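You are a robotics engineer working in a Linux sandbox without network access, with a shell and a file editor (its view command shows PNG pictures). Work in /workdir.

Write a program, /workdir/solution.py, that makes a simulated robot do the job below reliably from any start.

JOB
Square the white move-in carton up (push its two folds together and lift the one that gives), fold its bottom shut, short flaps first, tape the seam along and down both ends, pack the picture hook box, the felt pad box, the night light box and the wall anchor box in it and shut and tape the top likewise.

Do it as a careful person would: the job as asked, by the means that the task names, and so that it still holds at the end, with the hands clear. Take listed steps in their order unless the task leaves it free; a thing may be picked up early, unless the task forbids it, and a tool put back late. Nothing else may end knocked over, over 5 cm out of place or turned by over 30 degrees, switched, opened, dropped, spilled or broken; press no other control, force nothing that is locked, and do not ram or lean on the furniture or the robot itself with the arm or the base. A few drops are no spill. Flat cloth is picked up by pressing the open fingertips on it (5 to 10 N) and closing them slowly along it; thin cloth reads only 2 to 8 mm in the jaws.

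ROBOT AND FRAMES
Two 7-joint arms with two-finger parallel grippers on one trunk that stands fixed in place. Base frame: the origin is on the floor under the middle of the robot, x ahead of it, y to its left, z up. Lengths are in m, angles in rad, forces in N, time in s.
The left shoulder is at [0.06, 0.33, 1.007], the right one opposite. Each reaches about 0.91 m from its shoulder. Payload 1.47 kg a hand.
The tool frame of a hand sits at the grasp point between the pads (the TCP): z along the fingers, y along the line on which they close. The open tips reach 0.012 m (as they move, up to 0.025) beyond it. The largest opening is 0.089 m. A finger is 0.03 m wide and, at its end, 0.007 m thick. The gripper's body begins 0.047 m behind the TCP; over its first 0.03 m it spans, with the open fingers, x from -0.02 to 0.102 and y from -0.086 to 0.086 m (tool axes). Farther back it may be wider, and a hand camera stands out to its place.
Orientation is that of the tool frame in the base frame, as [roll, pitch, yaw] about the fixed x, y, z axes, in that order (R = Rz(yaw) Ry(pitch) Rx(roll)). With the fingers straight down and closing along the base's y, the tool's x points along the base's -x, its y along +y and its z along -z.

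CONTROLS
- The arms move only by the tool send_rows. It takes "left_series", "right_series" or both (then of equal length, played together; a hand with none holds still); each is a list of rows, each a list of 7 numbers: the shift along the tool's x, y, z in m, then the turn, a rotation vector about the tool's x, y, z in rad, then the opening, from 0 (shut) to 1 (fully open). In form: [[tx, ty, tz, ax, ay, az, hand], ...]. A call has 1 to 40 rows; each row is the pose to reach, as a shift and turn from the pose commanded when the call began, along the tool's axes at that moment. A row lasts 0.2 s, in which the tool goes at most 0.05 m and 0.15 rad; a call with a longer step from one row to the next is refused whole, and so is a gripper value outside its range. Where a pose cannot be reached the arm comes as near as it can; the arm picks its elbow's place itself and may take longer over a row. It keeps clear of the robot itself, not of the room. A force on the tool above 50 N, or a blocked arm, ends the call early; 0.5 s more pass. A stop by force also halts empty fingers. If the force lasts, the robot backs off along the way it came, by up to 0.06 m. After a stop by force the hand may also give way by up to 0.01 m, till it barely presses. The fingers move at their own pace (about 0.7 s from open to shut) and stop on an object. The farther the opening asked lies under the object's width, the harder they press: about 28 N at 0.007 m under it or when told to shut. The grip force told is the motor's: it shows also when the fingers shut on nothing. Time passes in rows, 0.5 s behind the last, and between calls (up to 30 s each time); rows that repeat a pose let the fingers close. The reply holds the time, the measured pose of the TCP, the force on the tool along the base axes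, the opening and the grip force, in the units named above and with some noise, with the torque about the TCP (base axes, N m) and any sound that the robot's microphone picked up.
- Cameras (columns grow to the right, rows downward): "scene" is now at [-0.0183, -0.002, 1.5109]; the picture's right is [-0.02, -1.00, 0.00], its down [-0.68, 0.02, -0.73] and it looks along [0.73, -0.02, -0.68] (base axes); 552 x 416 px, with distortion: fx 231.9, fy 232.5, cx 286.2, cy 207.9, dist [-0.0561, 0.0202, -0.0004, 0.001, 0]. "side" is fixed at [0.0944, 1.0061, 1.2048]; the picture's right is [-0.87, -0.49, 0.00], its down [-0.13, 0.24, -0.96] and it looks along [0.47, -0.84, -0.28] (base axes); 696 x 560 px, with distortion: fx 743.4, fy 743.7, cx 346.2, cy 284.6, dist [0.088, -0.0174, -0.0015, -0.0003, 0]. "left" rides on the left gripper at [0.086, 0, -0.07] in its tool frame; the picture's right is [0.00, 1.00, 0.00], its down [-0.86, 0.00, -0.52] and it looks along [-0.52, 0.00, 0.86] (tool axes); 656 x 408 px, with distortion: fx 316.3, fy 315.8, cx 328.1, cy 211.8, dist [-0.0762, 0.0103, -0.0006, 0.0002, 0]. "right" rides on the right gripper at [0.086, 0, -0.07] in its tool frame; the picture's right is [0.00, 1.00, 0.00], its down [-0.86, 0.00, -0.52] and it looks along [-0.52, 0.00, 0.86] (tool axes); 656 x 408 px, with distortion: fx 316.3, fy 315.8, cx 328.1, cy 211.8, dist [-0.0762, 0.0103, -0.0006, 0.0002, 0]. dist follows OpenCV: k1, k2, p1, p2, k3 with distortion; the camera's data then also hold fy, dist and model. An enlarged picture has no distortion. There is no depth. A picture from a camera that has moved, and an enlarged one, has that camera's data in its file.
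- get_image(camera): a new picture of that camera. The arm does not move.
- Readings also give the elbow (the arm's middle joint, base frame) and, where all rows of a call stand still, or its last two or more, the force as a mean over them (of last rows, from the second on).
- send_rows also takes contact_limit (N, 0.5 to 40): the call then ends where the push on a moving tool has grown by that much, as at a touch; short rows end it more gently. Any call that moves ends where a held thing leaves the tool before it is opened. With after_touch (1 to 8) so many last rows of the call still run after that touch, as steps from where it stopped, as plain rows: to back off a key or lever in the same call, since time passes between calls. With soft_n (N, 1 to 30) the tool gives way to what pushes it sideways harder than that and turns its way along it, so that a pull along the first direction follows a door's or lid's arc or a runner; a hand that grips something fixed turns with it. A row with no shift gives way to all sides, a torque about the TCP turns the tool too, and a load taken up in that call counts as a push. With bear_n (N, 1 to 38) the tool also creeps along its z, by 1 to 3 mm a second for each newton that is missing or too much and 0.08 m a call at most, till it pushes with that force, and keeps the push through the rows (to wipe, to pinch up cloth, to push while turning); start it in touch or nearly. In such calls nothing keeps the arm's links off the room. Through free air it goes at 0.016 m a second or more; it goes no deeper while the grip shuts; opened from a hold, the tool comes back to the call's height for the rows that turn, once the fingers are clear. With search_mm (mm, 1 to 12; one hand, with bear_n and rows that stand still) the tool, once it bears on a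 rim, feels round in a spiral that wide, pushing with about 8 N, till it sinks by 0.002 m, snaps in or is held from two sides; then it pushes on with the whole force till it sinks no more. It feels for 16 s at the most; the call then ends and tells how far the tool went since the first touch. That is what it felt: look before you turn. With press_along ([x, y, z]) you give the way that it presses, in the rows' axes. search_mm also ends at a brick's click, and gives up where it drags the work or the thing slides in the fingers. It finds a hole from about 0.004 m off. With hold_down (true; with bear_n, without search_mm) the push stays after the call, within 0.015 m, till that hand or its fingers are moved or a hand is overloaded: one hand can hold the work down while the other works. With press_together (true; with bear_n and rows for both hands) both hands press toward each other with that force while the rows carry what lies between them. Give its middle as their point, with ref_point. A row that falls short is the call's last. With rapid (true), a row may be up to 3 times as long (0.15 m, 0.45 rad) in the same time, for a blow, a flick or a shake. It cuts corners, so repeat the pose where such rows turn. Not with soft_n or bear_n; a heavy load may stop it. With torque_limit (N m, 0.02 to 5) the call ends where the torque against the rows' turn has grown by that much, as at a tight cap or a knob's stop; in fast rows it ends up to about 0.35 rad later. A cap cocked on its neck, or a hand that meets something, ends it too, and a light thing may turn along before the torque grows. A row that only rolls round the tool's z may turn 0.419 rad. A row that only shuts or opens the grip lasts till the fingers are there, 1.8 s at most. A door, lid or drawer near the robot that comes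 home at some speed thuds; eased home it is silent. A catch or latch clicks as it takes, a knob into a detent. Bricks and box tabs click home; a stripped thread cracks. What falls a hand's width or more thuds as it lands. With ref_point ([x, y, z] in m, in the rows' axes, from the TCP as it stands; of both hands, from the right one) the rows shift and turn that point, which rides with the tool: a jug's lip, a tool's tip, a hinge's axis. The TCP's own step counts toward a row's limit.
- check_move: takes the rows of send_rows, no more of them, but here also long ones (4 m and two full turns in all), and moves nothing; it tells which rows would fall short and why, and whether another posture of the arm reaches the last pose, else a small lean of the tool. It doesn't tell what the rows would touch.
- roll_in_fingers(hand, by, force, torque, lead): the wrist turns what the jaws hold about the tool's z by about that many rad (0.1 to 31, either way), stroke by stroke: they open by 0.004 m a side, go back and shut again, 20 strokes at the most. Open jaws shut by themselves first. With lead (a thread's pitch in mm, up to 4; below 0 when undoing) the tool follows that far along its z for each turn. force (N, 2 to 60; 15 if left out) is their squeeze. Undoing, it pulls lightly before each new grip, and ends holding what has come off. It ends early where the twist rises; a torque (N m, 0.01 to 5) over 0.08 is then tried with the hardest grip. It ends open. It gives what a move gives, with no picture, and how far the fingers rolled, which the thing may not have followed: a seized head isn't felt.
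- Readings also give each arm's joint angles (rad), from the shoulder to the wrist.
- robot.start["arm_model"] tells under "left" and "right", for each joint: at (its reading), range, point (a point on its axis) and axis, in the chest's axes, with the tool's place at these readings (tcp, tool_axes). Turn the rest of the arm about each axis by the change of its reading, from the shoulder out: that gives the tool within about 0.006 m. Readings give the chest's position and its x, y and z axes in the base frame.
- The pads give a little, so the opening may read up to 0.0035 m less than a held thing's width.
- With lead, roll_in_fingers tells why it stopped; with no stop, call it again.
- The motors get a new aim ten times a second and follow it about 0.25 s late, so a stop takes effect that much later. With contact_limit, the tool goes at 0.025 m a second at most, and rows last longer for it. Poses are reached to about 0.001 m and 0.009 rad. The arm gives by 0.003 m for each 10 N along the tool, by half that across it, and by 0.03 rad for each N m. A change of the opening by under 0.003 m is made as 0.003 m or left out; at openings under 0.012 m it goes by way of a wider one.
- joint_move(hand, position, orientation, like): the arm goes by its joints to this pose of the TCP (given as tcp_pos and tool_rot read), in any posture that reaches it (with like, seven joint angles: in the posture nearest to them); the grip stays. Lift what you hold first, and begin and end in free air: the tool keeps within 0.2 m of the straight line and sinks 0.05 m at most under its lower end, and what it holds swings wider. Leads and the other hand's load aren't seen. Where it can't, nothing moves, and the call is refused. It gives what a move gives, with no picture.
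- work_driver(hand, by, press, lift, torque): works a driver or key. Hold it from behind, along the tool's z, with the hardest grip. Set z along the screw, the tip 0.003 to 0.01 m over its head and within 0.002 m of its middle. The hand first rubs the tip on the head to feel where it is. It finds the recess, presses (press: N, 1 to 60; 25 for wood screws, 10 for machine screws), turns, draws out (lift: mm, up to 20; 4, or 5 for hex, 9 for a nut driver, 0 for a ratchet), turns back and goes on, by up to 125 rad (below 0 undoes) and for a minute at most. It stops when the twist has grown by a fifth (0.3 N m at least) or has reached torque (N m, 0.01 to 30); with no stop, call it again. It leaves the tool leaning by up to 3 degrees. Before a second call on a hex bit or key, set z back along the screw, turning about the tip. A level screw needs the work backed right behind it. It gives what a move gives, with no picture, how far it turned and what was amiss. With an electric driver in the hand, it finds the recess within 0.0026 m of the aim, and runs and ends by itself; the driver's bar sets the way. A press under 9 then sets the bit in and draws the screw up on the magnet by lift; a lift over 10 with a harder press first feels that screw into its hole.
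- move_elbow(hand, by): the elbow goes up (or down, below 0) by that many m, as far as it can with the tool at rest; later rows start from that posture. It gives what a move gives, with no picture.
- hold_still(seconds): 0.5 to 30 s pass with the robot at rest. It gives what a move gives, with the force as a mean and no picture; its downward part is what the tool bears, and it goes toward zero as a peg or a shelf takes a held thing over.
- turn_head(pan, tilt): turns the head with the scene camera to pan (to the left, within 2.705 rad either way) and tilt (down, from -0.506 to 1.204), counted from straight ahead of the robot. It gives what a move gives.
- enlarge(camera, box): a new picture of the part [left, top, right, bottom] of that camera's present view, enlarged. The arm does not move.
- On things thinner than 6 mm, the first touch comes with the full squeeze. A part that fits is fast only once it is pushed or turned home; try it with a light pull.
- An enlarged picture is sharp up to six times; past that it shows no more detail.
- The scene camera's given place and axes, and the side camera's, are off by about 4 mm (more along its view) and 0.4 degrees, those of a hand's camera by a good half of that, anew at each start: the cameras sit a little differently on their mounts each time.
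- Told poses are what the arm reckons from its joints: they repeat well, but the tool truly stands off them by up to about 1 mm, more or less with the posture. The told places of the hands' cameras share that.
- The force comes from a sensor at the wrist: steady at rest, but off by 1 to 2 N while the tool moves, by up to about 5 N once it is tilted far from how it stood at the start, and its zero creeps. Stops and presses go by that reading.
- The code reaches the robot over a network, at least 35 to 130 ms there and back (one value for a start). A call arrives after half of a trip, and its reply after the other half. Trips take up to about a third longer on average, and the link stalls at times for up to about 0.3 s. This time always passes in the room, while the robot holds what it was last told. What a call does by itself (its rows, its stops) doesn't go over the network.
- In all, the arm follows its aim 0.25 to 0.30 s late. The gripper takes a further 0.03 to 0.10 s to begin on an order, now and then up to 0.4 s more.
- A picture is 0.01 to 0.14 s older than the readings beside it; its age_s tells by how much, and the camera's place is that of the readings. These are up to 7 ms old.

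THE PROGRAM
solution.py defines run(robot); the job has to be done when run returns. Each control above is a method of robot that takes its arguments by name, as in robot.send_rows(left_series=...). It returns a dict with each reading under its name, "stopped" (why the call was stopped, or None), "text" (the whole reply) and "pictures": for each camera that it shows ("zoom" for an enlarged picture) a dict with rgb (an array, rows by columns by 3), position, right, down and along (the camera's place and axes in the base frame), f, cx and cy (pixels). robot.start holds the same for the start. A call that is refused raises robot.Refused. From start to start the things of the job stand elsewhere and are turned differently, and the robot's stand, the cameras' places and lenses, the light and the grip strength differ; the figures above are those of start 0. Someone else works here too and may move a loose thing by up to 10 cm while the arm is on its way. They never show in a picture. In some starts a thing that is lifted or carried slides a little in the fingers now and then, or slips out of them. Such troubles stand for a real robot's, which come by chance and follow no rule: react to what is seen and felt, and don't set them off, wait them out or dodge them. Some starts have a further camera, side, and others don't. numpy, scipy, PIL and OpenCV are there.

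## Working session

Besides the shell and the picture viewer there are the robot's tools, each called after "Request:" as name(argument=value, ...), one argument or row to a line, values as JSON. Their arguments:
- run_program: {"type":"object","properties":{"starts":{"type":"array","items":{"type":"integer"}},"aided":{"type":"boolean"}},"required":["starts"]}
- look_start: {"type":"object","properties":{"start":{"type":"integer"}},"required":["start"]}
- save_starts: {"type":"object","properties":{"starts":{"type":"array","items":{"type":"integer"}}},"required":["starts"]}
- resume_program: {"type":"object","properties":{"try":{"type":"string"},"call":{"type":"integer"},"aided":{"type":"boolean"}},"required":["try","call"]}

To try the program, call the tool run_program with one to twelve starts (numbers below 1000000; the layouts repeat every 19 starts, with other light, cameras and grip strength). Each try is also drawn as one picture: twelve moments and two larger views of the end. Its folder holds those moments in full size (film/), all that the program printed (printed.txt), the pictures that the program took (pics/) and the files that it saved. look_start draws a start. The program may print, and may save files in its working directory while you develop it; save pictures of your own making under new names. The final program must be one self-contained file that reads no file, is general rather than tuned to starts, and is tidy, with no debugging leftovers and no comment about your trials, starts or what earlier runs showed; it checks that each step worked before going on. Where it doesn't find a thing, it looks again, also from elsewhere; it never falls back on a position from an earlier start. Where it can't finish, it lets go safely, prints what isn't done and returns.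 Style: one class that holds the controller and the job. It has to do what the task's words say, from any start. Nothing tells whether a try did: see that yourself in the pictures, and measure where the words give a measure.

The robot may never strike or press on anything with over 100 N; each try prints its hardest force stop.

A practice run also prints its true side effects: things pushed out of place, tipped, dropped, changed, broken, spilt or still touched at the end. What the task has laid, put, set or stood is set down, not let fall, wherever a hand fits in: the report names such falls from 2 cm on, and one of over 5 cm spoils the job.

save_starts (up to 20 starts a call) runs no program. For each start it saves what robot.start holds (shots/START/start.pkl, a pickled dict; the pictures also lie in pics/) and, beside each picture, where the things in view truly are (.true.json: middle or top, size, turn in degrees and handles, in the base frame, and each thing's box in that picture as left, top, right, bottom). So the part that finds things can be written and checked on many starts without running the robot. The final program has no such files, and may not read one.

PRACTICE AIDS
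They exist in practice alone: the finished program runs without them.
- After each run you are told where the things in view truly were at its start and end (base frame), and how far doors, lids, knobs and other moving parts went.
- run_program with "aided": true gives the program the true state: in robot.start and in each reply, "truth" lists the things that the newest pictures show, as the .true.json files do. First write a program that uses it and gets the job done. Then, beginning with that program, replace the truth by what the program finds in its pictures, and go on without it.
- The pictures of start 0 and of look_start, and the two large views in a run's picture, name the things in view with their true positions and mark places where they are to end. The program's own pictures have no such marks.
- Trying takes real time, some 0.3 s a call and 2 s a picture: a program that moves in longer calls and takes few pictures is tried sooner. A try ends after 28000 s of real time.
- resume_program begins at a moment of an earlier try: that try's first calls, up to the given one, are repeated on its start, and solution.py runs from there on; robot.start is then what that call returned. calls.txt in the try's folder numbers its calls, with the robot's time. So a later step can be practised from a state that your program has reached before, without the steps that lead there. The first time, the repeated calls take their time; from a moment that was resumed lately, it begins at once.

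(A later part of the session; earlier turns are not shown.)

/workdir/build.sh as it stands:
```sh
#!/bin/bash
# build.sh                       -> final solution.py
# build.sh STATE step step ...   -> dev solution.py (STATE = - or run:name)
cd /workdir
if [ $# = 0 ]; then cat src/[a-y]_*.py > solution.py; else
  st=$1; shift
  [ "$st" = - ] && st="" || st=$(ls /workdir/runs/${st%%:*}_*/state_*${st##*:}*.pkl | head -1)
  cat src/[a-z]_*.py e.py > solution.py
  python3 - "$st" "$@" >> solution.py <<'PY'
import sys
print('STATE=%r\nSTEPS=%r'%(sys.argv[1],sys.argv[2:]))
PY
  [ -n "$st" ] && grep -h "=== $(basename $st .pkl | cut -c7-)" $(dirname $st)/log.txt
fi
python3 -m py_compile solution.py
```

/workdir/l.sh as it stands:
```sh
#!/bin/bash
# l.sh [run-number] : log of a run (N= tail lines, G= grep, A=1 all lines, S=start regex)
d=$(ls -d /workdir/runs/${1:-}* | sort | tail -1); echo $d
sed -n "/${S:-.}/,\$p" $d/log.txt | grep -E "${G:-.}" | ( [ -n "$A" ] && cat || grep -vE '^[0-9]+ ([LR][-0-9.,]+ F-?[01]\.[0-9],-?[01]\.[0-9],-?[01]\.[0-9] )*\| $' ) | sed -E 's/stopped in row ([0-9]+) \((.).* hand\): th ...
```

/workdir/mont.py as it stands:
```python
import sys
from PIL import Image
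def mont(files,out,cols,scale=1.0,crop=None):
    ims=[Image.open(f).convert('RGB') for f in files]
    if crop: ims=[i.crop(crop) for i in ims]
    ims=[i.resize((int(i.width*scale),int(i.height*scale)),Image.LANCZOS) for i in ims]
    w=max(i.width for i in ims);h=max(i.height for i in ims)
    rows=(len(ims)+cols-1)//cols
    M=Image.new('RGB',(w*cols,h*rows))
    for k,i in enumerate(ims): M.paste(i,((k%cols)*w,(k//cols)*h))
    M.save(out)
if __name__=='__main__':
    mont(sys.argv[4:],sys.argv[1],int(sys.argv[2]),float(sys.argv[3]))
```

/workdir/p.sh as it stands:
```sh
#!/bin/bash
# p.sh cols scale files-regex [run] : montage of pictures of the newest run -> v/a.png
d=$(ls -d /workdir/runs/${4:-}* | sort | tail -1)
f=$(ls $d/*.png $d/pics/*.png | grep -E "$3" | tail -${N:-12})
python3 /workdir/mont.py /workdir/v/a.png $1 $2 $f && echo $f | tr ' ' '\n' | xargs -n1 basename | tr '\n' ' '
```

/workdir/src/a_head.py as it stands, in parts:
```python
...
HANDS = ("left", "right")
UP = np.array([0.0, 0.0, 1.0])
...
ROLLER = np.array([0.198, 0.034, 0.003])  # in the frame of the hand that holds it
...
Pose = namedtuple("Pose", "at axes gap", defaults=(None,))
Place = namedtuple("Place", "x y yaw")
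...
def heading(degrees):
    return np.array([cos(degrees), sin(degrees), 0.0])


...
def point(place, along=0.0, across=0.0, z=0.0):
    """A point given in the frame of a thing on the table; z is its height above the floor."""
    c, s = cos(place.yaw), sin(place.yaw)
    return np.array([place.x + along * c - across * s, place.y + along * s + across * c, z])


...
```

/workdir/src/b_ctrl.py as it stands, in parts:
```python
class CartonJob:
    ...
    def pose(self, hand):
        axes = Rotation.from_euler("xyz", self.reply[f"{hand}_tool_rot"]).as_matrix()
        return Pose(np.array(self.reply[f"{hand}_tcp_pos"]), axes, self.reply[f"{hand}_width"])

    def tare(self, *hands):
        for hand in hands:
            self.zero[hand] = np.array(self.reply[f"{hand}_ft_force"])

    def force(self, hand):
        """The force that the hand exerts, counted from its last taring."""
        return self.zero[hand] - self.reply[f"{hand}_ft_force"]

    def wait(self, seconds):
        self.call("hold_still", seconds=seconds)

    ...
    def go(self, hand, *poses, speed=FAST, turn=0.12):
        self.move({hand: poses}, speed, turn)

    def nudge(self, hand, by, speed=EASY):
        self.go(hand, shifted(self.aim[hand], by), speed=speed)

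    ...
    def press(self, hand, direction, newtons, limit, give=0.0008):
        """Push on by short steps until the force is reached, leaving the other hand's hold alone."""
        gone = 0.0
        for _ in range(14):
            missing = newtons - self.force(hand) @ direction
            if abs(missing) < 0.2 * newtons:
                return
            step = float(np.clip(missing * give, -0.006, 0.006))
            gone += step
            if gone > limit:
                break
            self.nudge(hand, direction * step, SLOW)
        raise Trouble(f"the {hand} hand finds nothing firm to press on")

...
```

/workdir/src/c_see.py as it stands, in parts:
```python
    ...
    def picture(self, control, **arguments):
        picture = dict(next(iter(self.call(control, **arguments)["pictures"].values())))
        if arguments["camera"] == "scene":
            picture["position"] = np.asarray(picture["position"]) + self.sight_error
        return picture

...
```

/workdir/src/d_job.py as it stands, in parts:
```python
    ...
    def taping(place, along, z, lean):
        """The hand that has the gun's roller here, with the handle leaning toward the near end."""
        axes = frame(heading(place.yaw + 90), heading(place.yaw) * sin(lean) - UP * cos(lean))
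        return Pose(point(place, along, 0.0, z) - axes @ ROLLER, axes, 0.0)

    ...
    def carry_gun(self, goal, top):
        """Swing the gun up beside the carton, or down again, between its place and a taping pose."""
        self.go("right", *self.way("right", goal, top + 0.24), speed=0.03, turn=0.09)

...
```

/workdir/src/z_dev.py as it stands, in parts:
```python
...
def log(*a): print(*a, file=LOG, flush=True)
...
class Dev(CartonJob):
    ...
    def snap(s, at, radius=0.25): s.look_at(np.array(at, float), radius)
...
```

```bash
cd /workdir; W=120 ./l.sh
```

```text
/workdir/runs/042_start0
=== 0_exp call 122 t=264 carton (0.6210,-0.1235,-26.7)
123 L0.567,-0.101,0.943 F2.8,-0.6,-14.5 w0.0612 R0.733,-0.345,1.159 F1.0,3.9,4.4 w0.0220 | C=0.587,-0.193,0.866/-27/90 k
124 R0.772,-0.203,1.158 F0.8,4.5,5.0 w0.0220 | 
125 R0.773,-0.204,1.028 F0.6,4.7,5.0 w0.0220 | 
   gun in tool [ 0.063  -0.0174  0.0042] {'size': [0.307, 0.125, 0.058], 'yaw': 65.0, 'tilt': 91, 'foot_top_z': [0.811, 
126 R0.771,-0.202,1.027 F-0.1,0.1,-0.4 w0.0220 | 
127 R0.770,-0.202,1.026 F-0.1,0.1,-0.1 w0.0220 | 
128 R0.769,-0.201,1.027 F-0.1,0.0,-0.4 w0.0220 | 
129 R0.767,-0.201,1.028 F-0.3,0.1,-0.5 w0.0220 | 
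130 R0.766,-0.200,1.028 F-0.3,0.0,-0.1 w0.0220 | 
131 R0.765,-0.200,1.027 F-0.9,0.4,-0.3 w0.0220 | 
132 R0.765,-0.200,1.027 F-1.9,0.9,-0.6 w0.0220 | 
133 R0.765,-0.200,1.027 F-2.0,0.8,-0.1 w0.0220 | 
134 R0.766,-0.200,1.027 F-1.2,0.6,-0.5 w0.0220 | 
   gun in tool [ 0.0623 -0.0166  0.0046] {'size': [0.307, 0.125, 0.058], 'yaw': 64.0, 'tilt': 92, 'foot_top_z': [0.811, 
135 R0.766,-0.200,1.057 F-1.4,0.7,-0.3 w0.0220 | 
136 R0.765,-0.200,1.057 F-1.9,0.8,0.0 w0.0220 | 
   gun in tool [ 0.0624 -0.0177  0.0046] {'size': [0.307, 0.125, 0.058], 'yaw': 55.0, 'tilt': 92, 'foot_top_z': [0.84, 1
137 R0.765,-0.199,1.087 F-1.6,0.9,0.0 w0.0220 | 
138 R0.763,-0.199,1.087 F-3.1,1.2,-0.1 w0.0220 | 
   gun in tool [ 0.0627 -0.0173  0.0044] {'size': [0.307, 0.125, 0.058], 'yaw': 36.0, 'tilt': 92, 'foot_top_z': [0.87, 1
139 R0.762,-0.198,1.117 F-2.5,1.5,-0.3 w0.0220 | 
=== end call 140 t=289 carton (0.6210,-0.1235,-26.7)
```

```bash
cd /workdir; cat > e.py <<'E'
def exp(j):
    p0=j.carton; top=0.9187; end=0.12425; way=heading(p0.yaw)
    j.carry_gun(j.taping(p0, end + 0.014, top + 0.04, 0), top)
    for dy,lean in ((-2.5,0),(2.5,0),(0,-10),(0,-20),(5,0),(-5,0)):
        c=point(p0,end); place=Place(c[0],c[1],p0.yaw+dy)
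        log('try',dy,lean)
        j.go("right", j.taping(place, 0.008, top - 0.06, lean), speed=0.02)
        j.tare('right')
        j.go("right", j.taping(place, -0.002, top - 0.06, lean),j.taping(place, -0.002, top - 0.015, lean), speed=0.006)
        if 'rip' in j.sounds: break
        j.nudge('right',way*0.01)
E
./build.sh 037:4_lay 'exp(j)'
```

```text
=== 4_lay_tape call 122 t=264 carton (0.6210,-0.1235,-26.7)
```

Request:
resume_program(
  try="037_start0",
  call=122,
  aided=true,
)

```text
start 0: the program ran to its end; ended at 278 s after 4 calls; force stops 0; side effects: mk carton back bottom is still touched; mk carton front bottom is still touched; mk gun is still touched; picture: runs/043_start0/film.png
truly, at the start (base frame, m): white move-in carton middle [0.69, -0.23, 0.742], turned -90.0 degrees; picture hook box middle [0.805, 0.281, 0.766], turned -172.0 degrees; white move-in carton inside top [0.645, -0.23, 0.818], turned -90.0 degrees; felt pad box middle [0.69, 0.264, 0.763], turned -172.0 degrees; night light box middle [0.82, 0.182, 0.768], turned -172.0 degrees; wall anchor box middle [0.705, 0.165, 0.765], turned -172.0 degrees; white move-in carton left bottom flap middle [0.605, -0.195, 0.748], turned to 0.0 degrees (shut 90.0, open 0.0); white move-in carton front bottom flap middle [0.601, -0.23, 0.742], turned to 0.0 degrees (shut 90.0, open 0.0); white move-in carton back bottom flap middle [0.601, -0.38, 0.751], turned to 0.0 degrees (shut 90.0, open 0.0); white move-in carton right bottom flap middle [0.605, -0.415, 0.744], turned to -0.0 degrees (shut 90.0, open 0.0); white move-in carton left wall middle [0.69, -0.195, 0.748], turned to 2.0 degrees (shut 90.0, open 0.0); white move-in carton back wall middle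 [0.69, -0.38, 0.751], turned to 178.0 degrees (shut 90.0, open 0.0); white move-in carton left top flap middle [0.775, -0.195, 0.748], turned to 0.0 degrees (shut 90.0, open 0.0); white move-in carton front top flap middle [0.779, -0.23, 0.742], turned to 0.0 degrees (shut 90.0, open 0.0); white move-in carton back top flap middle [0.779, -0.38, 0.751], turned to 0.0 degrees (shut 90.0, open 0.0); spares board middle [0.755, 0.223, 0.744], turned -172.0 degrees
truly, at the end (base frame, m): white move-in carton middle [0.587, -0.193, 0.866], turned -27.0 degrees; picture hook box middle [0.805, 0.281, 0.766], turned -172.0 degrees; white move-in carton inside top [0.622, -0.125, 0.911], turned -27.0 degrees; felt pad box middle [0.69, 0.264, 0.763], turned -172.0 degrees; night light box middle [0.82, 0.182, 0.768], turned -172.0 degrees; wall anchor box middle [0.705, 0.165, 0.765], turned -172.0 degrees; white move-in carton left bottom flap middle [0.558, -0.094, 0.908], turned to 97.5 degrees (shut 90.0, open 0.0); white move-in carton front bottom flap middle [0.604, -0.159, 0.917], turned to 90.3 degrees (shut 90.0, open 0.0); white move-in carton back bottom flap middle [0.644, -0.093, 0.917], turned to 90.3 degrees (shut 90.0, open 0.0); red tape gun middle [0.777, -0.205, 1.046], turned -28.0 degrees; white move-in carton left wall middle [0.525, -0.076, 0.866], turned to 87.6 degrees (shut 90.0, open 0.0); white move-in carton back wall middle [0.662, -0.059, 0.866], turned to 92.4 degrees (shut 90.0, open 0.0); white move-in carton right bottom flap middle [0.691, -0.158, 0.913], turned to 90.3 degrees (shut 90.0, open 0.0); white move-in carton left top flap middle [0.525, -0.076, 0.782], turned to -0.0 degrees (shut 90.0, open 0.0); white move-in carton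 front top flap middle [0.588, -0.193, 0.778], turned to 0.7 degrees (shut 90.0, open 0.0); white move-in carton back top flap middle [0.661, -0.06, 0.778], turned to 2.0 degrees (shut 90.0, open 0.0)
truly, parts that move: white move-in carton left bottom flap turns from 90 (shut) to 0 (open) degrees: 0 at the start, 0 to 97.5 on the way, 97.5 at the end; white move-in carton front bottom flap turns from 90 (shut) to 0 (open) degrees: 0 at the start, 0 to 90.3 on the way, 90.3 at the end; white move-in carton back bottom flap turns from 90 (shut) to 0 (open) degrees: 0 at the start, 0 to 90.3 on the way, 90.3 at the end; white move-in carton right bottom flap turns from 90 (shut) to 0 (open) degrees: -0 at the start, -0 to 90.3 on the way, 90.3 at the end; white move-in carton left wall turns from 90 (shut) to 0 (open) degrees: 2 at the start, 2 to 87.6 on the way, 87.6 at the end; white move-in carton back wall turns from 90 (shut) to 0 (open) degrees: 178 at the start, 92.4 to 178 on the way, 92.4 at the end; white move-in carton left top flap turns from 90 (shut) to 0 (open) degrees: 0 at the start, 0 to 0 on the way, -0 at the end; white move-in carton front top flap turns from 90 (shut) to 0 (open) degrees: 0 at the start, 0 to 0.7 on the way, 0.7 at the end
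```

```bash
cd /workdir; W=120 ./l.sh
```

```text
/workdir/runs/043_start0
=== 0_exp call 122 t=264 carton (0.6210,-0.1235,-26.7)
123 L0.567,-0.101,0.943 F2.8,-0.6,-14.5 w0.0612 R0.733,-0.345,1.159 F1.0,3.9,4.4 w0.0220 | C=0.587,-0.193,0.866/-27/90 k
124 R0.772,-0.203,1.158 F0.8,4.5,5.0 w0.0220 | 
try -2.5 0
125 R0.766,-0.202,1.058 F0.2,4.6,4.1 w0.0220 | 
126 R0.759,-0.199,1.102 F-3.1,1.8,0.8 w0.0220 heard: rip | 
=== end call 126 t=278 carton (0.6210,-0.1235,-26.7)
```

```bash
cd /workdir; cat > e.py <<'E'
def exp(j):
    p0=j.carton; top=0.9187; end=0.12425; way=heading(p0.yaw)
    j.carry_gun(j.taping(p0, end + 0.014, top + 0.04, 0), top)
    def tq(): return np.array(j.reply['right_wrist_torque'])
    for dys in ((0,-0.5,-1,-1.5,-2,-2.5),(-8,-6.5,-5.5,-5,-4.5,-4,-3.5,-3)):
      j.sounds=''
      for dy in dys:
        c=point(p0,end); place=Place(c[0],c[1],p0.yaw+dy)
        j.go("right", j.taping(place, 0.008, top - 0.06, 0), speed=0.02)
        j.tare('right'); t0=tq()
        j.go("right", j.taping(place, -0.002, top - 0.06, 0),j.taping(place, -0.002, top - 0.015, 0), speed=0.008)
        log('TRY',dy,j.sounds,j.force('right'),tq()-t0)
        if 'rip' in j.sounds: break
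        j.nudge('right',way*0.01)
      j.go('right',j.taping(p0,end+0.02,top-0.015,0),j.taping(p0,end+0.02,top+0.12,0)); log('TRY away',j.sounds)
    def tp(along,z,roll):
        p=j.taping(p0,along,z,0); R=Rotation.from_rotvec(way*math.radians(roll)).as_matrix()@p.axes
        return Pose(point(p0,along,0,z)-R@ROLLER,R,0.0)
    for rolls in ((6,4,3,2,1,0,-1),(-6,-4,-3,-2,-1,0)):
      j.sounds=''
      for r in rolls:
        j.go('right',tp(0.095,top+0.025,r),speed=0.02); j.tare('right'); t0=tq()
        j.go('right',tp(0.095,top+0.009,r),tp(0.05,top+0.009,r),speed=0.008)
        log('TRY top',r,j.sounds,j.force('right'),tq()-t0)
        if 'rip' in j.sounds: break
        j.nudge('right',UP*0.015)
      j.nudge('right',UP*0.14,0.03); log('TRY away',j.sounds)
    t=[v for k,v in j.T.items() if 'gun' in k]; log('TRY',t[0]['tilt'],t[0]['yaw'])
    j.snap(point(p0,.06,z=.92),0.15)
E
./build.sh 037:4_lay 'exp(j)'
```

```text
=== 4_lay_tape call 122 t=264 carton (0.6210,-0.1235,-26.7)
```

Request:
resume_program(
  try="037_start0",
  call=122,
  aided=true,
)

```text
start 0: the program ran to its end; ended at 323 s after 34 calls; force stops 0; side effects: mk carton back bottom is still touched; mk carton front bottom is still touched; mk gun is still touched; picture: runs/044_start0/film.png
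truly, at the start (base frame, m): white move-in carton middle [0.69, -0.23, 0.742], turned -90.0 degrees; picture hook box middle [0.805, 0.281, 0.766], turned -172.0 degrees; white move-in carton inside top [0.645, -0.23, 0.818], turned -90.0 degrees; felt pad box middle [0.69, 0.264, 0.763], turned -172.0 degrees; night light box middle [0.82, 0.182, 0.768], turned -172.0 degrees; wall anchor box middle [0.705, 0.165, 0.765], turned -172.0 degrees; white move-in carton left bottom flap middle [0.605, -0.195, 0.748], turned to 0.0 degrees (shut 90.0, open 0.0); white move-in carton front bottom flap middle [0.601, -0.23, 0.742], turned to 0.0 degrees (shut 90.0, open 0.0); white move-in carton back bottom flap middle [0.601, -0.38, 0.751], turned to 0.0 degrees (shut 90.0, open 0.0); white move-in carton right bottom flap middle [0.605, -0.415, 0.744], turned to -0.0 degrees (shut 90.0, open 0.0); white move-in carton left wall middle [0.69, -0.195, 0.748], turned to 2.0 degrees (shut 90.0, open 0.0); white move-in carton back wall middle [0.69, -0.38, 0.751], turned to 178.0 degrees (shut 90.0, open 0.0); white move-in carton left top flap middle [0.775, -0.195, 0.748], turned to 0.0 degrees (shut 90.0, open 0.0); white move-in carton front top flap middle [0.779, -0.23, 0.742], turned to 0.0 degrees (shut 90.0, open 0.0); white move-in carton back top flap middle [0.779, -0.38, 0.751], turned to 0.0 degrees (shut 90.0, open 0.0); spares board middle [0.755, 0.223, 0.744], turned -172.0 degrees
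truly, at the end (base frame, m): white move-in carton middle [0.588, -0.193, 0.866], turned -27.0 degrees; picture hook box middle [0.805, 0.281, 0.766], turned -172.0 degrees; white move-in carton inside top [0.622, -0.125, 0.911], turned -27.0 degrees; felt pad box middle [0.69, 0.264, 0.763], turned -172.0 degrees; night light box middle [0.82, 0.182, 0.768], turned -172.0 degrees; wall anchor box middle [0.705, 0.165, 0.765], turned -172.0 degrees; white move-in carton left bottom flap middle [0.558, -0.094, 0.908], turned to 97.5 degrees (shut 90.0, open 0.0); white move-in carton front bottom flap middle [0.605, -0.159, 0.917], turned to 90.5 degrees (shut 90.0, open 0.0); white move-in carton back bottom flap middle [0.645, -0.093, 0.917], turned to 90.4 degrees (shut 90.0, open 0.0); red tape gun middle [0.718, -0.156, 1.206], turned -117.0 degrees; white move-in carton left wall middle [0.525, -0.076, 0.866], turned to 87.6 degrees (shut 90.0, open 0.0); white move-in carton back wall middle [0.662, -0.059, 0.866], turned to 92.4 degrees (shut 90.0, open 0.0); white move-in carton right bottom flap middle [0.691, -0.158, 0.912], turned to 91.8 degrees (shut 90.0, open 0.0); white move-in carton left top flap middle [0.525, -0.076, 0.782], turned to -0.0 degrees (shut 90.0, open 0.0); white move-in carton front top flap middle [0.588, -0.193, 0.778], turned to 0.6 degrees (shut 90.0, open 0.0); white move-in carton right wall middle [0.725, -0.176, 0.866], turned to 87.6 degrees (shut 90.0, open 0.0)
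truly, parts that move: white move-in carton left bottom flap turns from 90 (shut) to 0 (open) degrees: 0 at the start, 0 to 97.5 on the way, 97.5 at the end; white move-in carton front bottom flap turns from 90 (shut) to 0 (open) degrees: 0 at the start, 0 to 90.5 on the way, 90.5 at the end; white move-in carton back bottom flap turns from 90 (shut) to 0 (open) degrees: 0 at the start, 0 to 90.4 on the way, 90.4 at the end; white move-in carton right bottom flap turns from 90 (shut) to 0 (open) degrees: -0 at the start, -0 to 91.8 on the way, 91.8 at the end; white move-in carton left wall turns from 90 (shut) to 0 (open) degrees: 2 at the start, 2 to 87.6 on the way, 87.6 at the end; white move-in carton back wall turns from 90 (shut) to 0 (open) degrees: 178 at the start, 92.4 to 178 on the way, 92.4 at the end; white move-in carton left top flap turns from 90 (shut) to 0 (open) degrees: 0 at the start, 0 to 0 on the way, -0 at the end; white move-in carton front top flap turns from 90 (shut) to 0 (open) degrees: 0 at the start, 0 to 0.7 on the way, 0.6 at the end
```

```bash
cd /workdir; G='TRY|File' W=150 ./l.sh;  ./p.sh 1 1.0 'zoom'
```

```text
/workdir/runs/044_start0
TRY 0  [-2.2  1.9  0.6] [-0.29 -0.52 -0.08]
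TRY -0.5  [-3.1  1.8  0.3] [-0.29 -0.57 -0.02]
TRY -1  [-2.8  1.6  0.2] [-0.3  -0.52 -0.02]
TRY -1.5  [-3.1  1.7 -0.1] [-0.4  -0.54 -0.01]
TRY -2  [-2.3  1.5  0.1] [-0.34 -0.49 -0.07]
TRY -2.5  [-3.2  2.   0.6] [-0.33 -0.64  0.06]
TRY away 
TRY -8  [-3.3  1.9  0. ] [-0.32 -0.59  0.08]
TRY -6.5 heard: rip [-3.5  2.1  0.9] [-0.32 -0.65  0.12]
TRY away heard: ripheard: snap
TRY top 6 heard: rip, rip [-0.3  0.8 -7.3] [ 0.13  0.05 -0.02]
TRY away heard: rip, ripheard: snap
TRY top -6 heard: rip, rip [-1.1  0.4 -9.7] [0.   0.07 0.  ]
TRY away heard: rip, ripheard: snap
TRY 85 -117.0
197_zoom.png 
```

```bash
cd /workdir; cat > e.py <<'E'
def exp(j):
    p0=j.carton; top=0.9187; end=0.12425; way=heading(p0.yaw)
    j.carry_gun(j.taping(p0, end + 0.014, top + 0.04, 0), top)
    for lean,f in ((-25,2),(-25,2),(-12,2),(-12,2),(-25,1.2),(-12,4),(0,2)):
        j.go("right", j.taping(p0, end+0.008, top - 0.06, lean), speed=0.02)
        j.tare('right'); j.press('right',-way,f,0.035,0.001); out=[]
        for k in range(4):
            j.sounds=''; j.nudge('right',0.013*UP,0.006); out.append(j.sounds.count('rip'))
        F=j.force('right'); j.sounds=''
        j.go('right',j.taping(p0,end+0.02,top-0.008,lean),j.taping(p0,end+0.02,top+0.12,0)); log('TRY',lean,f,out,F,j.sounds)
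    for f in (2,6,2):
        j.go('right',j.taping(p0,0.1,top+0.018,0),speed=0.02); j.tare('right'); j.press('right',-UP,f,0.035,0.0005); out=[]
        for k in range(4):
            j.sounds=''; j.nudge('right',-0.013*way,0.006); out.append(j.sounds.count('rip'))
        F=j.force('right'); j.sounds=''
        j.nudge('right',UP*0.14,0.03); log('TRY top',f,out,F,j.sounds)
    j.snap(point(p0,.06,z=.92),0.15)
E
./build.sh 037:4_lay 'exp(j)'
```

```text
=== 4_lay_tape call 122 t=264 carton (0.6210,-0.1235,-26.7)
```

Request:
resume_program(
  try="037_start0",
  call=122,
  aided=true,
)

```text
start 0: the program ran to its end; ended at 336 s after 55 calls; force stops 0; side effects: mk carton back bottom is still touched; mk carton front bottom is still touched; mk gun is still touched; picture: runs/045_start0/film.png
truly, at the start (base frame, m): white move-in carton middle [0.69, -0.23, 0.742], turned -90.0 degrees; picture hook box middle [0.805, 0.281, 0.766], turned -172.0 degrees; white move-in carton inside top [0.645, -0.23, 0.818], turned -90.0 degrees; felt pad box middle [0.69, 0.264, 0.763], turned -172.0 degrees; night light box middle [0.82, 0.182, 0.768], turned -172.0 degrees; wall anchor box middle [0.705, 0.165, 0.765], turned -172.0 degrees; white move-in carton left bottom flap middle [0.605, -0.195, 0.748], turned to 0.0 degrees (shut 90.0, open 0.0); white move-in carton front bottom flap middle [0.601, -0.23, 0.742], turned to 0.0 degrees (shut 90.0, open 0.0); white move-in carton back bottom flap middle [0.601, -0.38, 0.751], turned to 0.0 degrees (shut 90.0, open 0.0); white move-in carton right bottom flap middle [0.605, -0.415, 0.744], turned to -0.0 degrees (shut 90.0, open 0.0); white move-in carton left wall middle [0.69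, -0.195, 0.748], turned to 2.0 degrees (shut 90.0, open 0.0); white move-in carton back wall middle [0.69, -0.38, 0.751], turned to 178.0 degrees (shut 90.0, open 0.0); white move-in carton left top flap middle [0.775, -0.195, 0.748], turned to 0.0 degrees (shut 90.0, open 0.0); white move-in carton front top flap middle [0.779, -0.23, 0.742], turned to 0.0 degrees (shut 90.0, open 0.0); white move-in carton back top flap middle [0.779, -0.38, 0.751], turned to 0.0 degrees (shut 90.0, open 0.0); spares board middle [0.755, 0.223, 0.744], turned -172.0 degrees
truly, at the end (base frame, m): white move-in carton middle [0.588, -0.193, 0.866], turned -27.0 degrees; picture hook box middle [0.805, 0.281, 0.766], turned -172.0 degrees; white move-in carton inside top [0.622, -0.125, 0.911], turned -27.0 degrees; felt pad box middle [0.69, 0.264, 0.763], turned -172.0 degrees; night light box middle [0.82, 0.182, 0.768], turned -172.0 degrees; wall anchor box middle [0.705, 0.165, 0.765], turned -172.0 degrees; white move-in carton left bottom flap middle [0.558, -0.094, 0.908], turned to 97.5 degrees (shut 90.0, open 0.0); white move-in carton front bottom flap middle [0.605, -0.159, 0.917], turned to 90.3 degrees (shut 90.0, open 0.0); white move-in carton back bottom flap middle [0.645, -0.093, 0.917], turned to 90.3 degrees (shut 90.0, open 0.0); red tape gun middle [0.831, -0.229, 0.965], turned 153.0 degrees; white move-in carton left wall middle [0.525, -0.076, 0.866], turned to 87.6 degrees (shut 90.0, open 0.0); white move-in carton back wall middle [0.662, -0.059, 0.866], turned to 92.4 degrees (shut 90.0, open 0.0); white move-in carton right bottom flap middle [0.691, -0.158, 0.913], turned to 90.3 degrees (shut 90.0, open 0.0); white move-in carton left top flap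 middle [0.525, -0.076, 0.782], turned to -0.0 degrees (shut 90.0, open 0.0); white move-in carton front top flap middle [0.588, -0.193, 0.778], turned to 0.7 degrees (shut 90.0, open 0.0); white move-in carton back top flap middle [0.661, -0.06, 0.778], turned to 2.0 degrees (shut 90.0, open 0.0)
truly, parts that move: white move-in carton left bottom flap turns from 90 (shut) to 0 (open) degrees: 0 at the start, 0 to 97.5 on the way, 97.5 at the end; white move-in carton front bottom flap turns from 90 (shut) to 0 (open) degrees: 0 at the start, 0 to 90.3 on the way, 90.3 at the end; white move-in carton back bottom flap turns from 90 (shut) to 0 (open) degrees: 0 at the start, 0 to 90.3 on the way, 90.3 at the end; white move-in carton right bottom flap turns from 90 (shut) to 0 (open) degrees: -0 at the start, -0 to 90.3 on the way, 90.3 at the end; white move-in carton left wall turns from 90 (shut) to 0 (open) degrees: 2 at the start, 2 to 87.6 on the way, 87.6 at the end; white move-in carton back wall turns from 90 (shut) to 0 (open) degrees: 178 at the start, 92.4 to 178 on the way, 92.4 at the end; white move-in carton left top flap turns from 90 (shut) to 0 (open) degrees: 0 at the start, 0 to 0 on the way, -0 at the end; white move-in carton front top flap turns from 90 (shut) to 0 (open) degrees: 0 at the start, 0 to 0.7 on the way, 0.7 at the end
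```

```bash
cd /workdir; G='TRY|File' W=150 ./l.sh;  ./p.sh 1 1.0 'zoom'
```

```text
/workdir/runs/045_start0
TRY -25 2 [0, 0, 0, 0] [-1.9  0.9 -0.3] 
TRY -25 2 [0, 0, 0, 0] [-1.6  0.3 -0.1] 
TRY -12 2 [0, 0, 0, 0] [-2.3  1.2 -0.1] 
TRY -12 2 [0, 0, 0, 0] [-1.8  1.2  0.5] 
File "solution.py", line 1233, in exp File "solution.py", line 478, in press <run_path>.Trouble: the right hand finds nothing firm to press on
219_zoom.png 
```

```bash
cd /workdir; python3 - <<'E'
s=open('src/b_ctrl.py').read()
s=s.replace("for _ in range(14):","for _ in range(20):")
open('src/b_ctrl.py','w').write(s)
E
cat > e.py <<'E'
def exp(j):
    p0=j.carton; top=0.9187; end=0.12425; way=heading(p0.yaw)
    j.carry_gun(j.taping(p0, end + 0.014, top + 0.04, 0), top)
    def creep(d,f,give):
        for _ in range(25):
            m=f-j.force('right')@d
            if abs(m)<0.3: return
            j.nudge('right',d*np.clip(m*give,-.003,.003),0.002); j.wait(0.5)
    for lean,f,f2 in ((0,5,5),(-15,4,4),(-15,3.2,3.2),(-15,5.5,1.5),(-15,5.5,2.8)):
        j.go("right", j.taping(p0, end+0.005, top - 0.085, lean), speed=0.02); j.wait(.5)
        j.tare('right'); creep(-way,f,0.0008); creep(-way,f2,0.0008); out=[]
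        for k in range(6):
            j.sounds=''; j.nudge('right',0.013*UP,0.006); out.append(j.sounds.count('rip'))
        F=j.force('right'); j.sounds=''
        j.go('right',j.taping(p0,end+0.02,top-0.008,lean),j.taping(p0,end+0.02,top+0.12,0)); log('TRY',lean,f,f2,out,F,j.sounds)
    for f in (4,6,9):
        j.go('right',j.taping(p0,0.1,top+0.017,0),speed=0.02); j.tare('right'); creep(-UP,f,0.0004); out=[]
        for k in range(5):
            j.sounds=''; j.nudge('right',-0.013*way,0.006); out.append(j.sounds.count('rip'))
        F=j.force('right'); j.sounds=''
        j.nudge('right',UP*0.14,0.03); log('TRY top',f,out,F,j.sounds)
    j.snap(point(p0,.06,z=.92),0.15)
E
./build.sh 037:4_lay 'exp(j)'
```

```text
=== 4_lay_tape call 122 t=264 carton (0.6210,-0.1235,-26.7)
```

Request:
resume_program(
  try="037_start0",
  call=122,
  aided=true,
)

```text
start 0: the program ran to its end; ended at 516 s after 231 calls; force stops 0; side effects: mk carton back bottom is still touched; mk carton front bottom is still touched; mk gun is still touched; picture: runs/046_start0/film.png
truly, at the start (base frame, m): white move-in carton middle [0.69, -0.23, 0.742], turned -90.0 degrees; picture hook box middle [0.805, 0.281, 0.766], turned -172.0 degrees; white move-in carton inside top [0.645, -0.23, 0.818], turned -90.0 degrees; felt pad box middle [0.69, 0.264, 0.763], turned -172.0 degrees; night light box middle [0.82, 0.182, 0.768], turned -172.0 degrees; wall anchor box middle [0.705, 0.165, 0.765], turned -172.0 degrees; white move-in carton left bottom flap middle [0.605, -0.195, 0.748], turned to 0.0 degrees (shut 90.0, open 0.0); white move-in carton front bottom flap middle [0.601, -0.23, 0.742], turned to 0.0 degrees (shut 90.0, open 0.0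); white move-in carton back bottom flap middle [0.601, -0.38, 0.751], turned to 0.0 degrees (shut 90.0, open 0.0); white move-in carton right bottom flap middle [0.605, -0.415, 0.744], turned to -0.0 degrees (shut 90.0, open 0.0); white move-in carton left wall middle [0.69, -0.195, 0.748], turned to 2.0 degrees (shut 90.0, open 0.0); white move-in carton back wall middle [0.69, -0.38, 0.751], turned to 178.0 degrees (shut 90.0, open 0.0); white move-in carton left top flap middle [0.775, -0.195, 0.748], turned to 0.0 degrees (shut 90.0, open 0.0); white move-in carton front top flap middle [0.779, -0.23, 0.742], turned to 0.0 degrees (shut 90.0, open 0.0); white move-in carton back top flap middle [0.779, -0.38, 0.751], turned to 0.0 degrees (shut 90.0, open 0.0); spares board middle [0.755, 0.223, 0.744], turned -172.0 degrees
truly, at the end (base frame, m): white move-in carton middle [0.588, -0.193, 0.866], turned -27.0 degrees; picture hook box middle [0.805, 0.281, 0.766], turned -172.0 degrees; white move-in carton inside top [0.622, -0.125, 0.911], turned -27.0 degrees; felt pad box middle [0.69, 0.264, 0.763], turned -172.0 degrees; night light box middle [0.82, 0.182, 0.768], turned -172.0 degrees; wall anchor box middle [0.705, 0.165, 0.765], turned -172.0 degrees; white move-in carton left bottom flap middle [0.558, -0.094, 0.908], turned to 97.4 degrees (shut 90.0, open 0.0); white move-in carton front bottom flap middle [0.605, -0.159, 0.917], turned to 90.5 degrees (shut 90.0, open 0.0); white move-in carton back bottom flap middle [0.645, -0.093, 0.917], turned to 90.4 degrees (shut 90.0, open 0.0); red tape gun middle [0.697, -0.161, 1.208], turned 83.0 degrees; white move-in carton left wall middle [0.525, -0.076, 0.866], turned to 87.6 degrees (shut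 90.0, open 0.0); white move-in carton back wall middle [0.662, -0.059, 0.866], turned to 92.4 degrees (shut 90.0, open 0.0); white move-in carton right bottom flap middle [0.691, -0.158, 0.912], turned to 91.9 degrees (shut 90.0, open 0.0); white move-in carton left top flap middle [0.525, -0.076, 0.782], turned to -0.0 degrees (shut 90.0, open 0.0); white move-in carton front top flap middle [0.588, -0.193, 0.778], turned to 0.5 degrees (shut 90.0, open 0.0); white move-in carton right wall middle [0.725, -0.176, 0.866], turned to 87.6 degrees (shut 90.0, open 0.0)
truly, parts that move: white move-in carton left bottom flap turns from 90 (shut) to 0 (open) degrees: 0 at the start, 0 to 97.5 on the way, 97.4 at the end; white move-in carton front bottom flap turns from 90 (shut) to 0 (open) degrees: 0 at the start, 0 to 90.5 on the way, 90.5 at the end; white move-in carton back bottom flap turns from 90 (shut) to 0 (open) degrees: 0 at the start, 0 to 90.4 on the way, 90.4 at the end; white move-in carton right bottom flap turns from 90 (shut) to 0 (open) degrees: -0 at the start, -0 to 91.9 on the way, 91.9 at the end; white move-in carton left wall turns from 90 (shut) to 0 (open) degrees: 2 at the start, 2 to 87.6 on the way, 87.6 at the end; white move-in carton back wall turns from 90 (shut) to 0 (open) degrees: 178 at the start, 92.4 to 178 on the way, 92.4 at the end; white move-in carton left top flap turns from 90 (shut) to 0 (open) degrees: 0 at the start, 0 to 0 on the way, -0 at the end; white move-in carton front top flap turns from 90 (shut) to 0 (open) degrees: 0 at the start, 0 to 0.7 on the way, 0.5 at the end
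```

```bash
cd /workdir; G='TRY|File' W=150 ./l.sh;  ./p.sh 1 1.0 'zoom'
```

```text
/workdir/runs/046_start0
TRY 0 5 5 [0, 0, 1, 1, 0, 1] [-3.9  2.   0.8] heard: snap
TRY -15 4 4 [0, 0, 1, 1, 0, 1] [-3.4  1.7  0.7] heard: snap
TRY -15 3.2 3.2 [0, 0, 0, 0, 0, 0] [-2.6  1.7  0. ] 
TRY -15 5.5 1.5 [0, 0, 0, 0, 0, 0] [-1.8  0.8  0.6] 
TRY -15 5.5 2.8 [0, 0, 0, 0, 0, 0] [-2.8  1.2  0.3] 
TRY top 4 [1, 1, 0, 1, 1] [-0.9  0.  -3.7] heard: snap
TRY top 6 [1, 1, 0, 1, 1] [-0.5  0.8 -7.9] heard: snap
TRY top 9 [1, 1, 0, 1, 1] [-1.4  0.9 -9.4] heard: snap
403_zoom.png 
```

```bash
cd /workdir; cat > e.py <<'E'
def exp(j):
    j.aim={h:j.pose(h)._replace(gap=j.aim[h].gap) for h in HANDS}
    log('TRY',j.robot.start['text'][-300:])
    j.snap(point(j.carton,.03,z=.97),0.15)
    t=[v for k,v in j.cur.items() if 'gun' in k]; p=j.pose('right')
    log('TRY', p.axes.T@(np.array(t[0]['centre'])-p.at), t[0]['tilt'],t[0]['yaw'])
    j.picture('get_image',camera='right'); j.picture('get_image',camera='left')
E
./build.sh 037:4_lay 'exp(j)'
```

```text
=== 4_lay_tape call 122 t=264 carton (0.6210,-0.1235,-26.7)
```

Request:
resume_program(
  try="039_start0",
  call=135,
  aided=true,
)

```text
start 0: the program ran to its end; ended at 289 s after 3 calls; force stops 0; side effects: mk carton back bottom is still touched; mk carton front bottom is still touched; picture: runs/047_start0/film.png
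truly, at the start (base frame, m): white move-in carton middle [0.69, -0.23, 0.742], turned -90.0 degrees; picture hook box middle [0.805, 0.281, 0.766], turned -172.0 degrees; white move-in carton inside top [0.645, -0.23, 0.818], turned -90.0 degrees; felt pad box middle [0.69, 0.264, 0.763], turned -172.0 degrees; night light box middle [0.82, 0.182, 0.768], turned -172.0 degrees; wall anchor box middle [0.705, 0.165, 0.765], turned -172.0 degrees; white move-in carton left bottom flap middle [0.605, -0.195, 0.748], turned to 0.0 degrees (shut 90.0, open 0.0); white move-in carton front bottom flap middle [0.601, -0.23, 0.742], turned to 0.0 degrees (shut 90.0, open 0.0); white move-in carton back bottom flap middle [0.601, -0.38, 0.751], turned to 0.0 degrees (shut 90.0, open 0.0); white move-in carton right bottom flap middle [0.605, -0.415, 0.744], turned to -0.0 degrees (shut 90.0, open 0.0); white move-in carton left wall middle [0.69, -0.195, 0.748], turned to 2.0 degrees (shut 90.0, open 0.0); white move-in carton back wall middle [0.69, -0.38, 0.751], turned to 178.0 degrees (shut 90.0, open 0.0); white move-in carton left top flap middle [0.775, -0.195, 0.748], turned to 0.0 degrees (shut 90.0, open 0.0); white move-in carton front top flap middle [0.779, -0.23, 0.742], turned to 0.0 degrees (shut 90.0, open 0.0); white move-in carton back top flap middle [0.779, -0.38, 0.751], turned to 0.0 degrees (shut 90.0, open 0.0); spares board middle [0.755, 0.223, 0.744], turned -172.0 degrees
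truly, at the end (base frame, m): white move-in carton middle [0.587, -0.193, 0.866], turned -27.0 degrees; picture hook box middle [0.805, 0.281, 0.766], turned -172.0 degrees; white move-in carton inside top [0.622, -0.125, 0.911], turned -27.0 degrees; felt pad box middle [0.69, 0.264, 0.763], turned -172.0 degrees; night light box middle [0.82, 0.182, 0.768], turned -172.0 degrees; wall anchor box middle [0.705, 0.165, 0.765], turned -172.0 degrees; white move-in carton left bottom flap middle [0.558, -0.094, 0.908], turned to 97.5 degrees (shut 90.0, open 0.0); white move-in carton front bottom flap middle [0.604, -0.159, 0.921], turned to 84.6 degrees (shut 90.0, open 0.0); white move-in carton back bottom flap middle [0.645, -0.093, 0.92], turned to 85.9 degrees (shut 90.0, open 0.0); white move-in carton left wall middle [0.525, -0.076, 0.866], turned to 87.6 degrees (shut 90.0, open 0.0); white move-in carton back wall middle [0.662, -0.059, 0.866], turned to 92.4 degrees (shut 90.0, open 0.0); white move-in carton right bottom flap middle [0.691, -0.158, 0.913], turned to 89.6 degrees (shut 90.0, open 0.0); white move-in carton left top flap middle [0.525, -0.076, 0.782], turned to -0.0 degrees (shut 90.0, open 0.0); white move-in carton front top flap middle [0.588, -0.193, 0.778], turned to 0.7 degrees (shut 90.0, open 0.0); white move-in carton back top flap middle [0.661, -0.06, 0.778], turned to 1.9 degrees (shut 90.0, open 0.0); red tape gun middle [0.885, -0.358, 0.789], turned 85.0 degrees
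truly, parts that move: white move-in carton left bottom flap turns from 90 (shut) to 0 (open) degrees: 0 at the start, 0 to 97.5 on the way, 97.5 at the end; white move-in carton front bottom flap turns from 90 (shut) to 0 (open) degrees: 0 at the start, 0 to 90.3 on the way, 84.6 at the end; white move-in carton back bottom flap turns from 90 (shut) to 0 (open) degrees: 0 at the start, 0 to 90.3 on the way, 85.9 at the end; white move-in carton right bottom flap turns from 90 (shut) to 0 (open) degrees: -0 at the start, -0 to 90.3 on the way, 89.6 at the end; white move-in carton left wall turns from 90 (shut) to 0 (open) degrees: 2 at the start, 2 to 87.6 on the way, 87.6 at the end; white move-in carton back wall turns from 90 (shut) to 0 (open) degrees: 178 at the start, 92.4 to 178 on the way, 92.4 at the end; white move-in carton left top flap turns from 90 (shut) to 0 (open) degrees: 0 at the start, 0 to 0 on the way, -0 at the end; white move-in carton front top flap turns from 90 (shut) to 0 (open) degrees: 0 at the start, 0 to 0.7 on the way, 0.7 at the end
```

```bash
cd /workdir; A=1 W=250 ./l.sh | tail -8;  ./p.sh 2 0.85 'zoom|right|left'
```

```text
right_elbow: [0.1779, -0.3179, 1.28]
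right joints allow a turn about the tool's z of: [1.92, -4.014]
chest position: [-0.0, -0.0001, 1.0069]
chest axes: [[1.0, 0.0, 0.0002], [0.0, 1.0, 0.0], [-0.0002, 0.0, 1.0]]
head pan, tilt: [-0.119, 0.867]
123 enlarge | C=0.587,-0.193,0.866/-27/90 kbf=86 ktf=2 fbf=85 ftf=1 lbf=98 lw=88 rbf=90 pad=0.690,0.264,0.763/-172/0 ligh=0.820,0.182,0.768/-172/0 hook=0.805,0.281,0.766/-172/0 anch=0.705,0.165,0.765/-172/0
TRY [ 0.3366 -0.2778 -0.0871] 90 85.0
=== end call 125 t=264 carton (0.6210,-0.1235,-26.7)
176_zoom.png 177_right.png 178_left.png 
```

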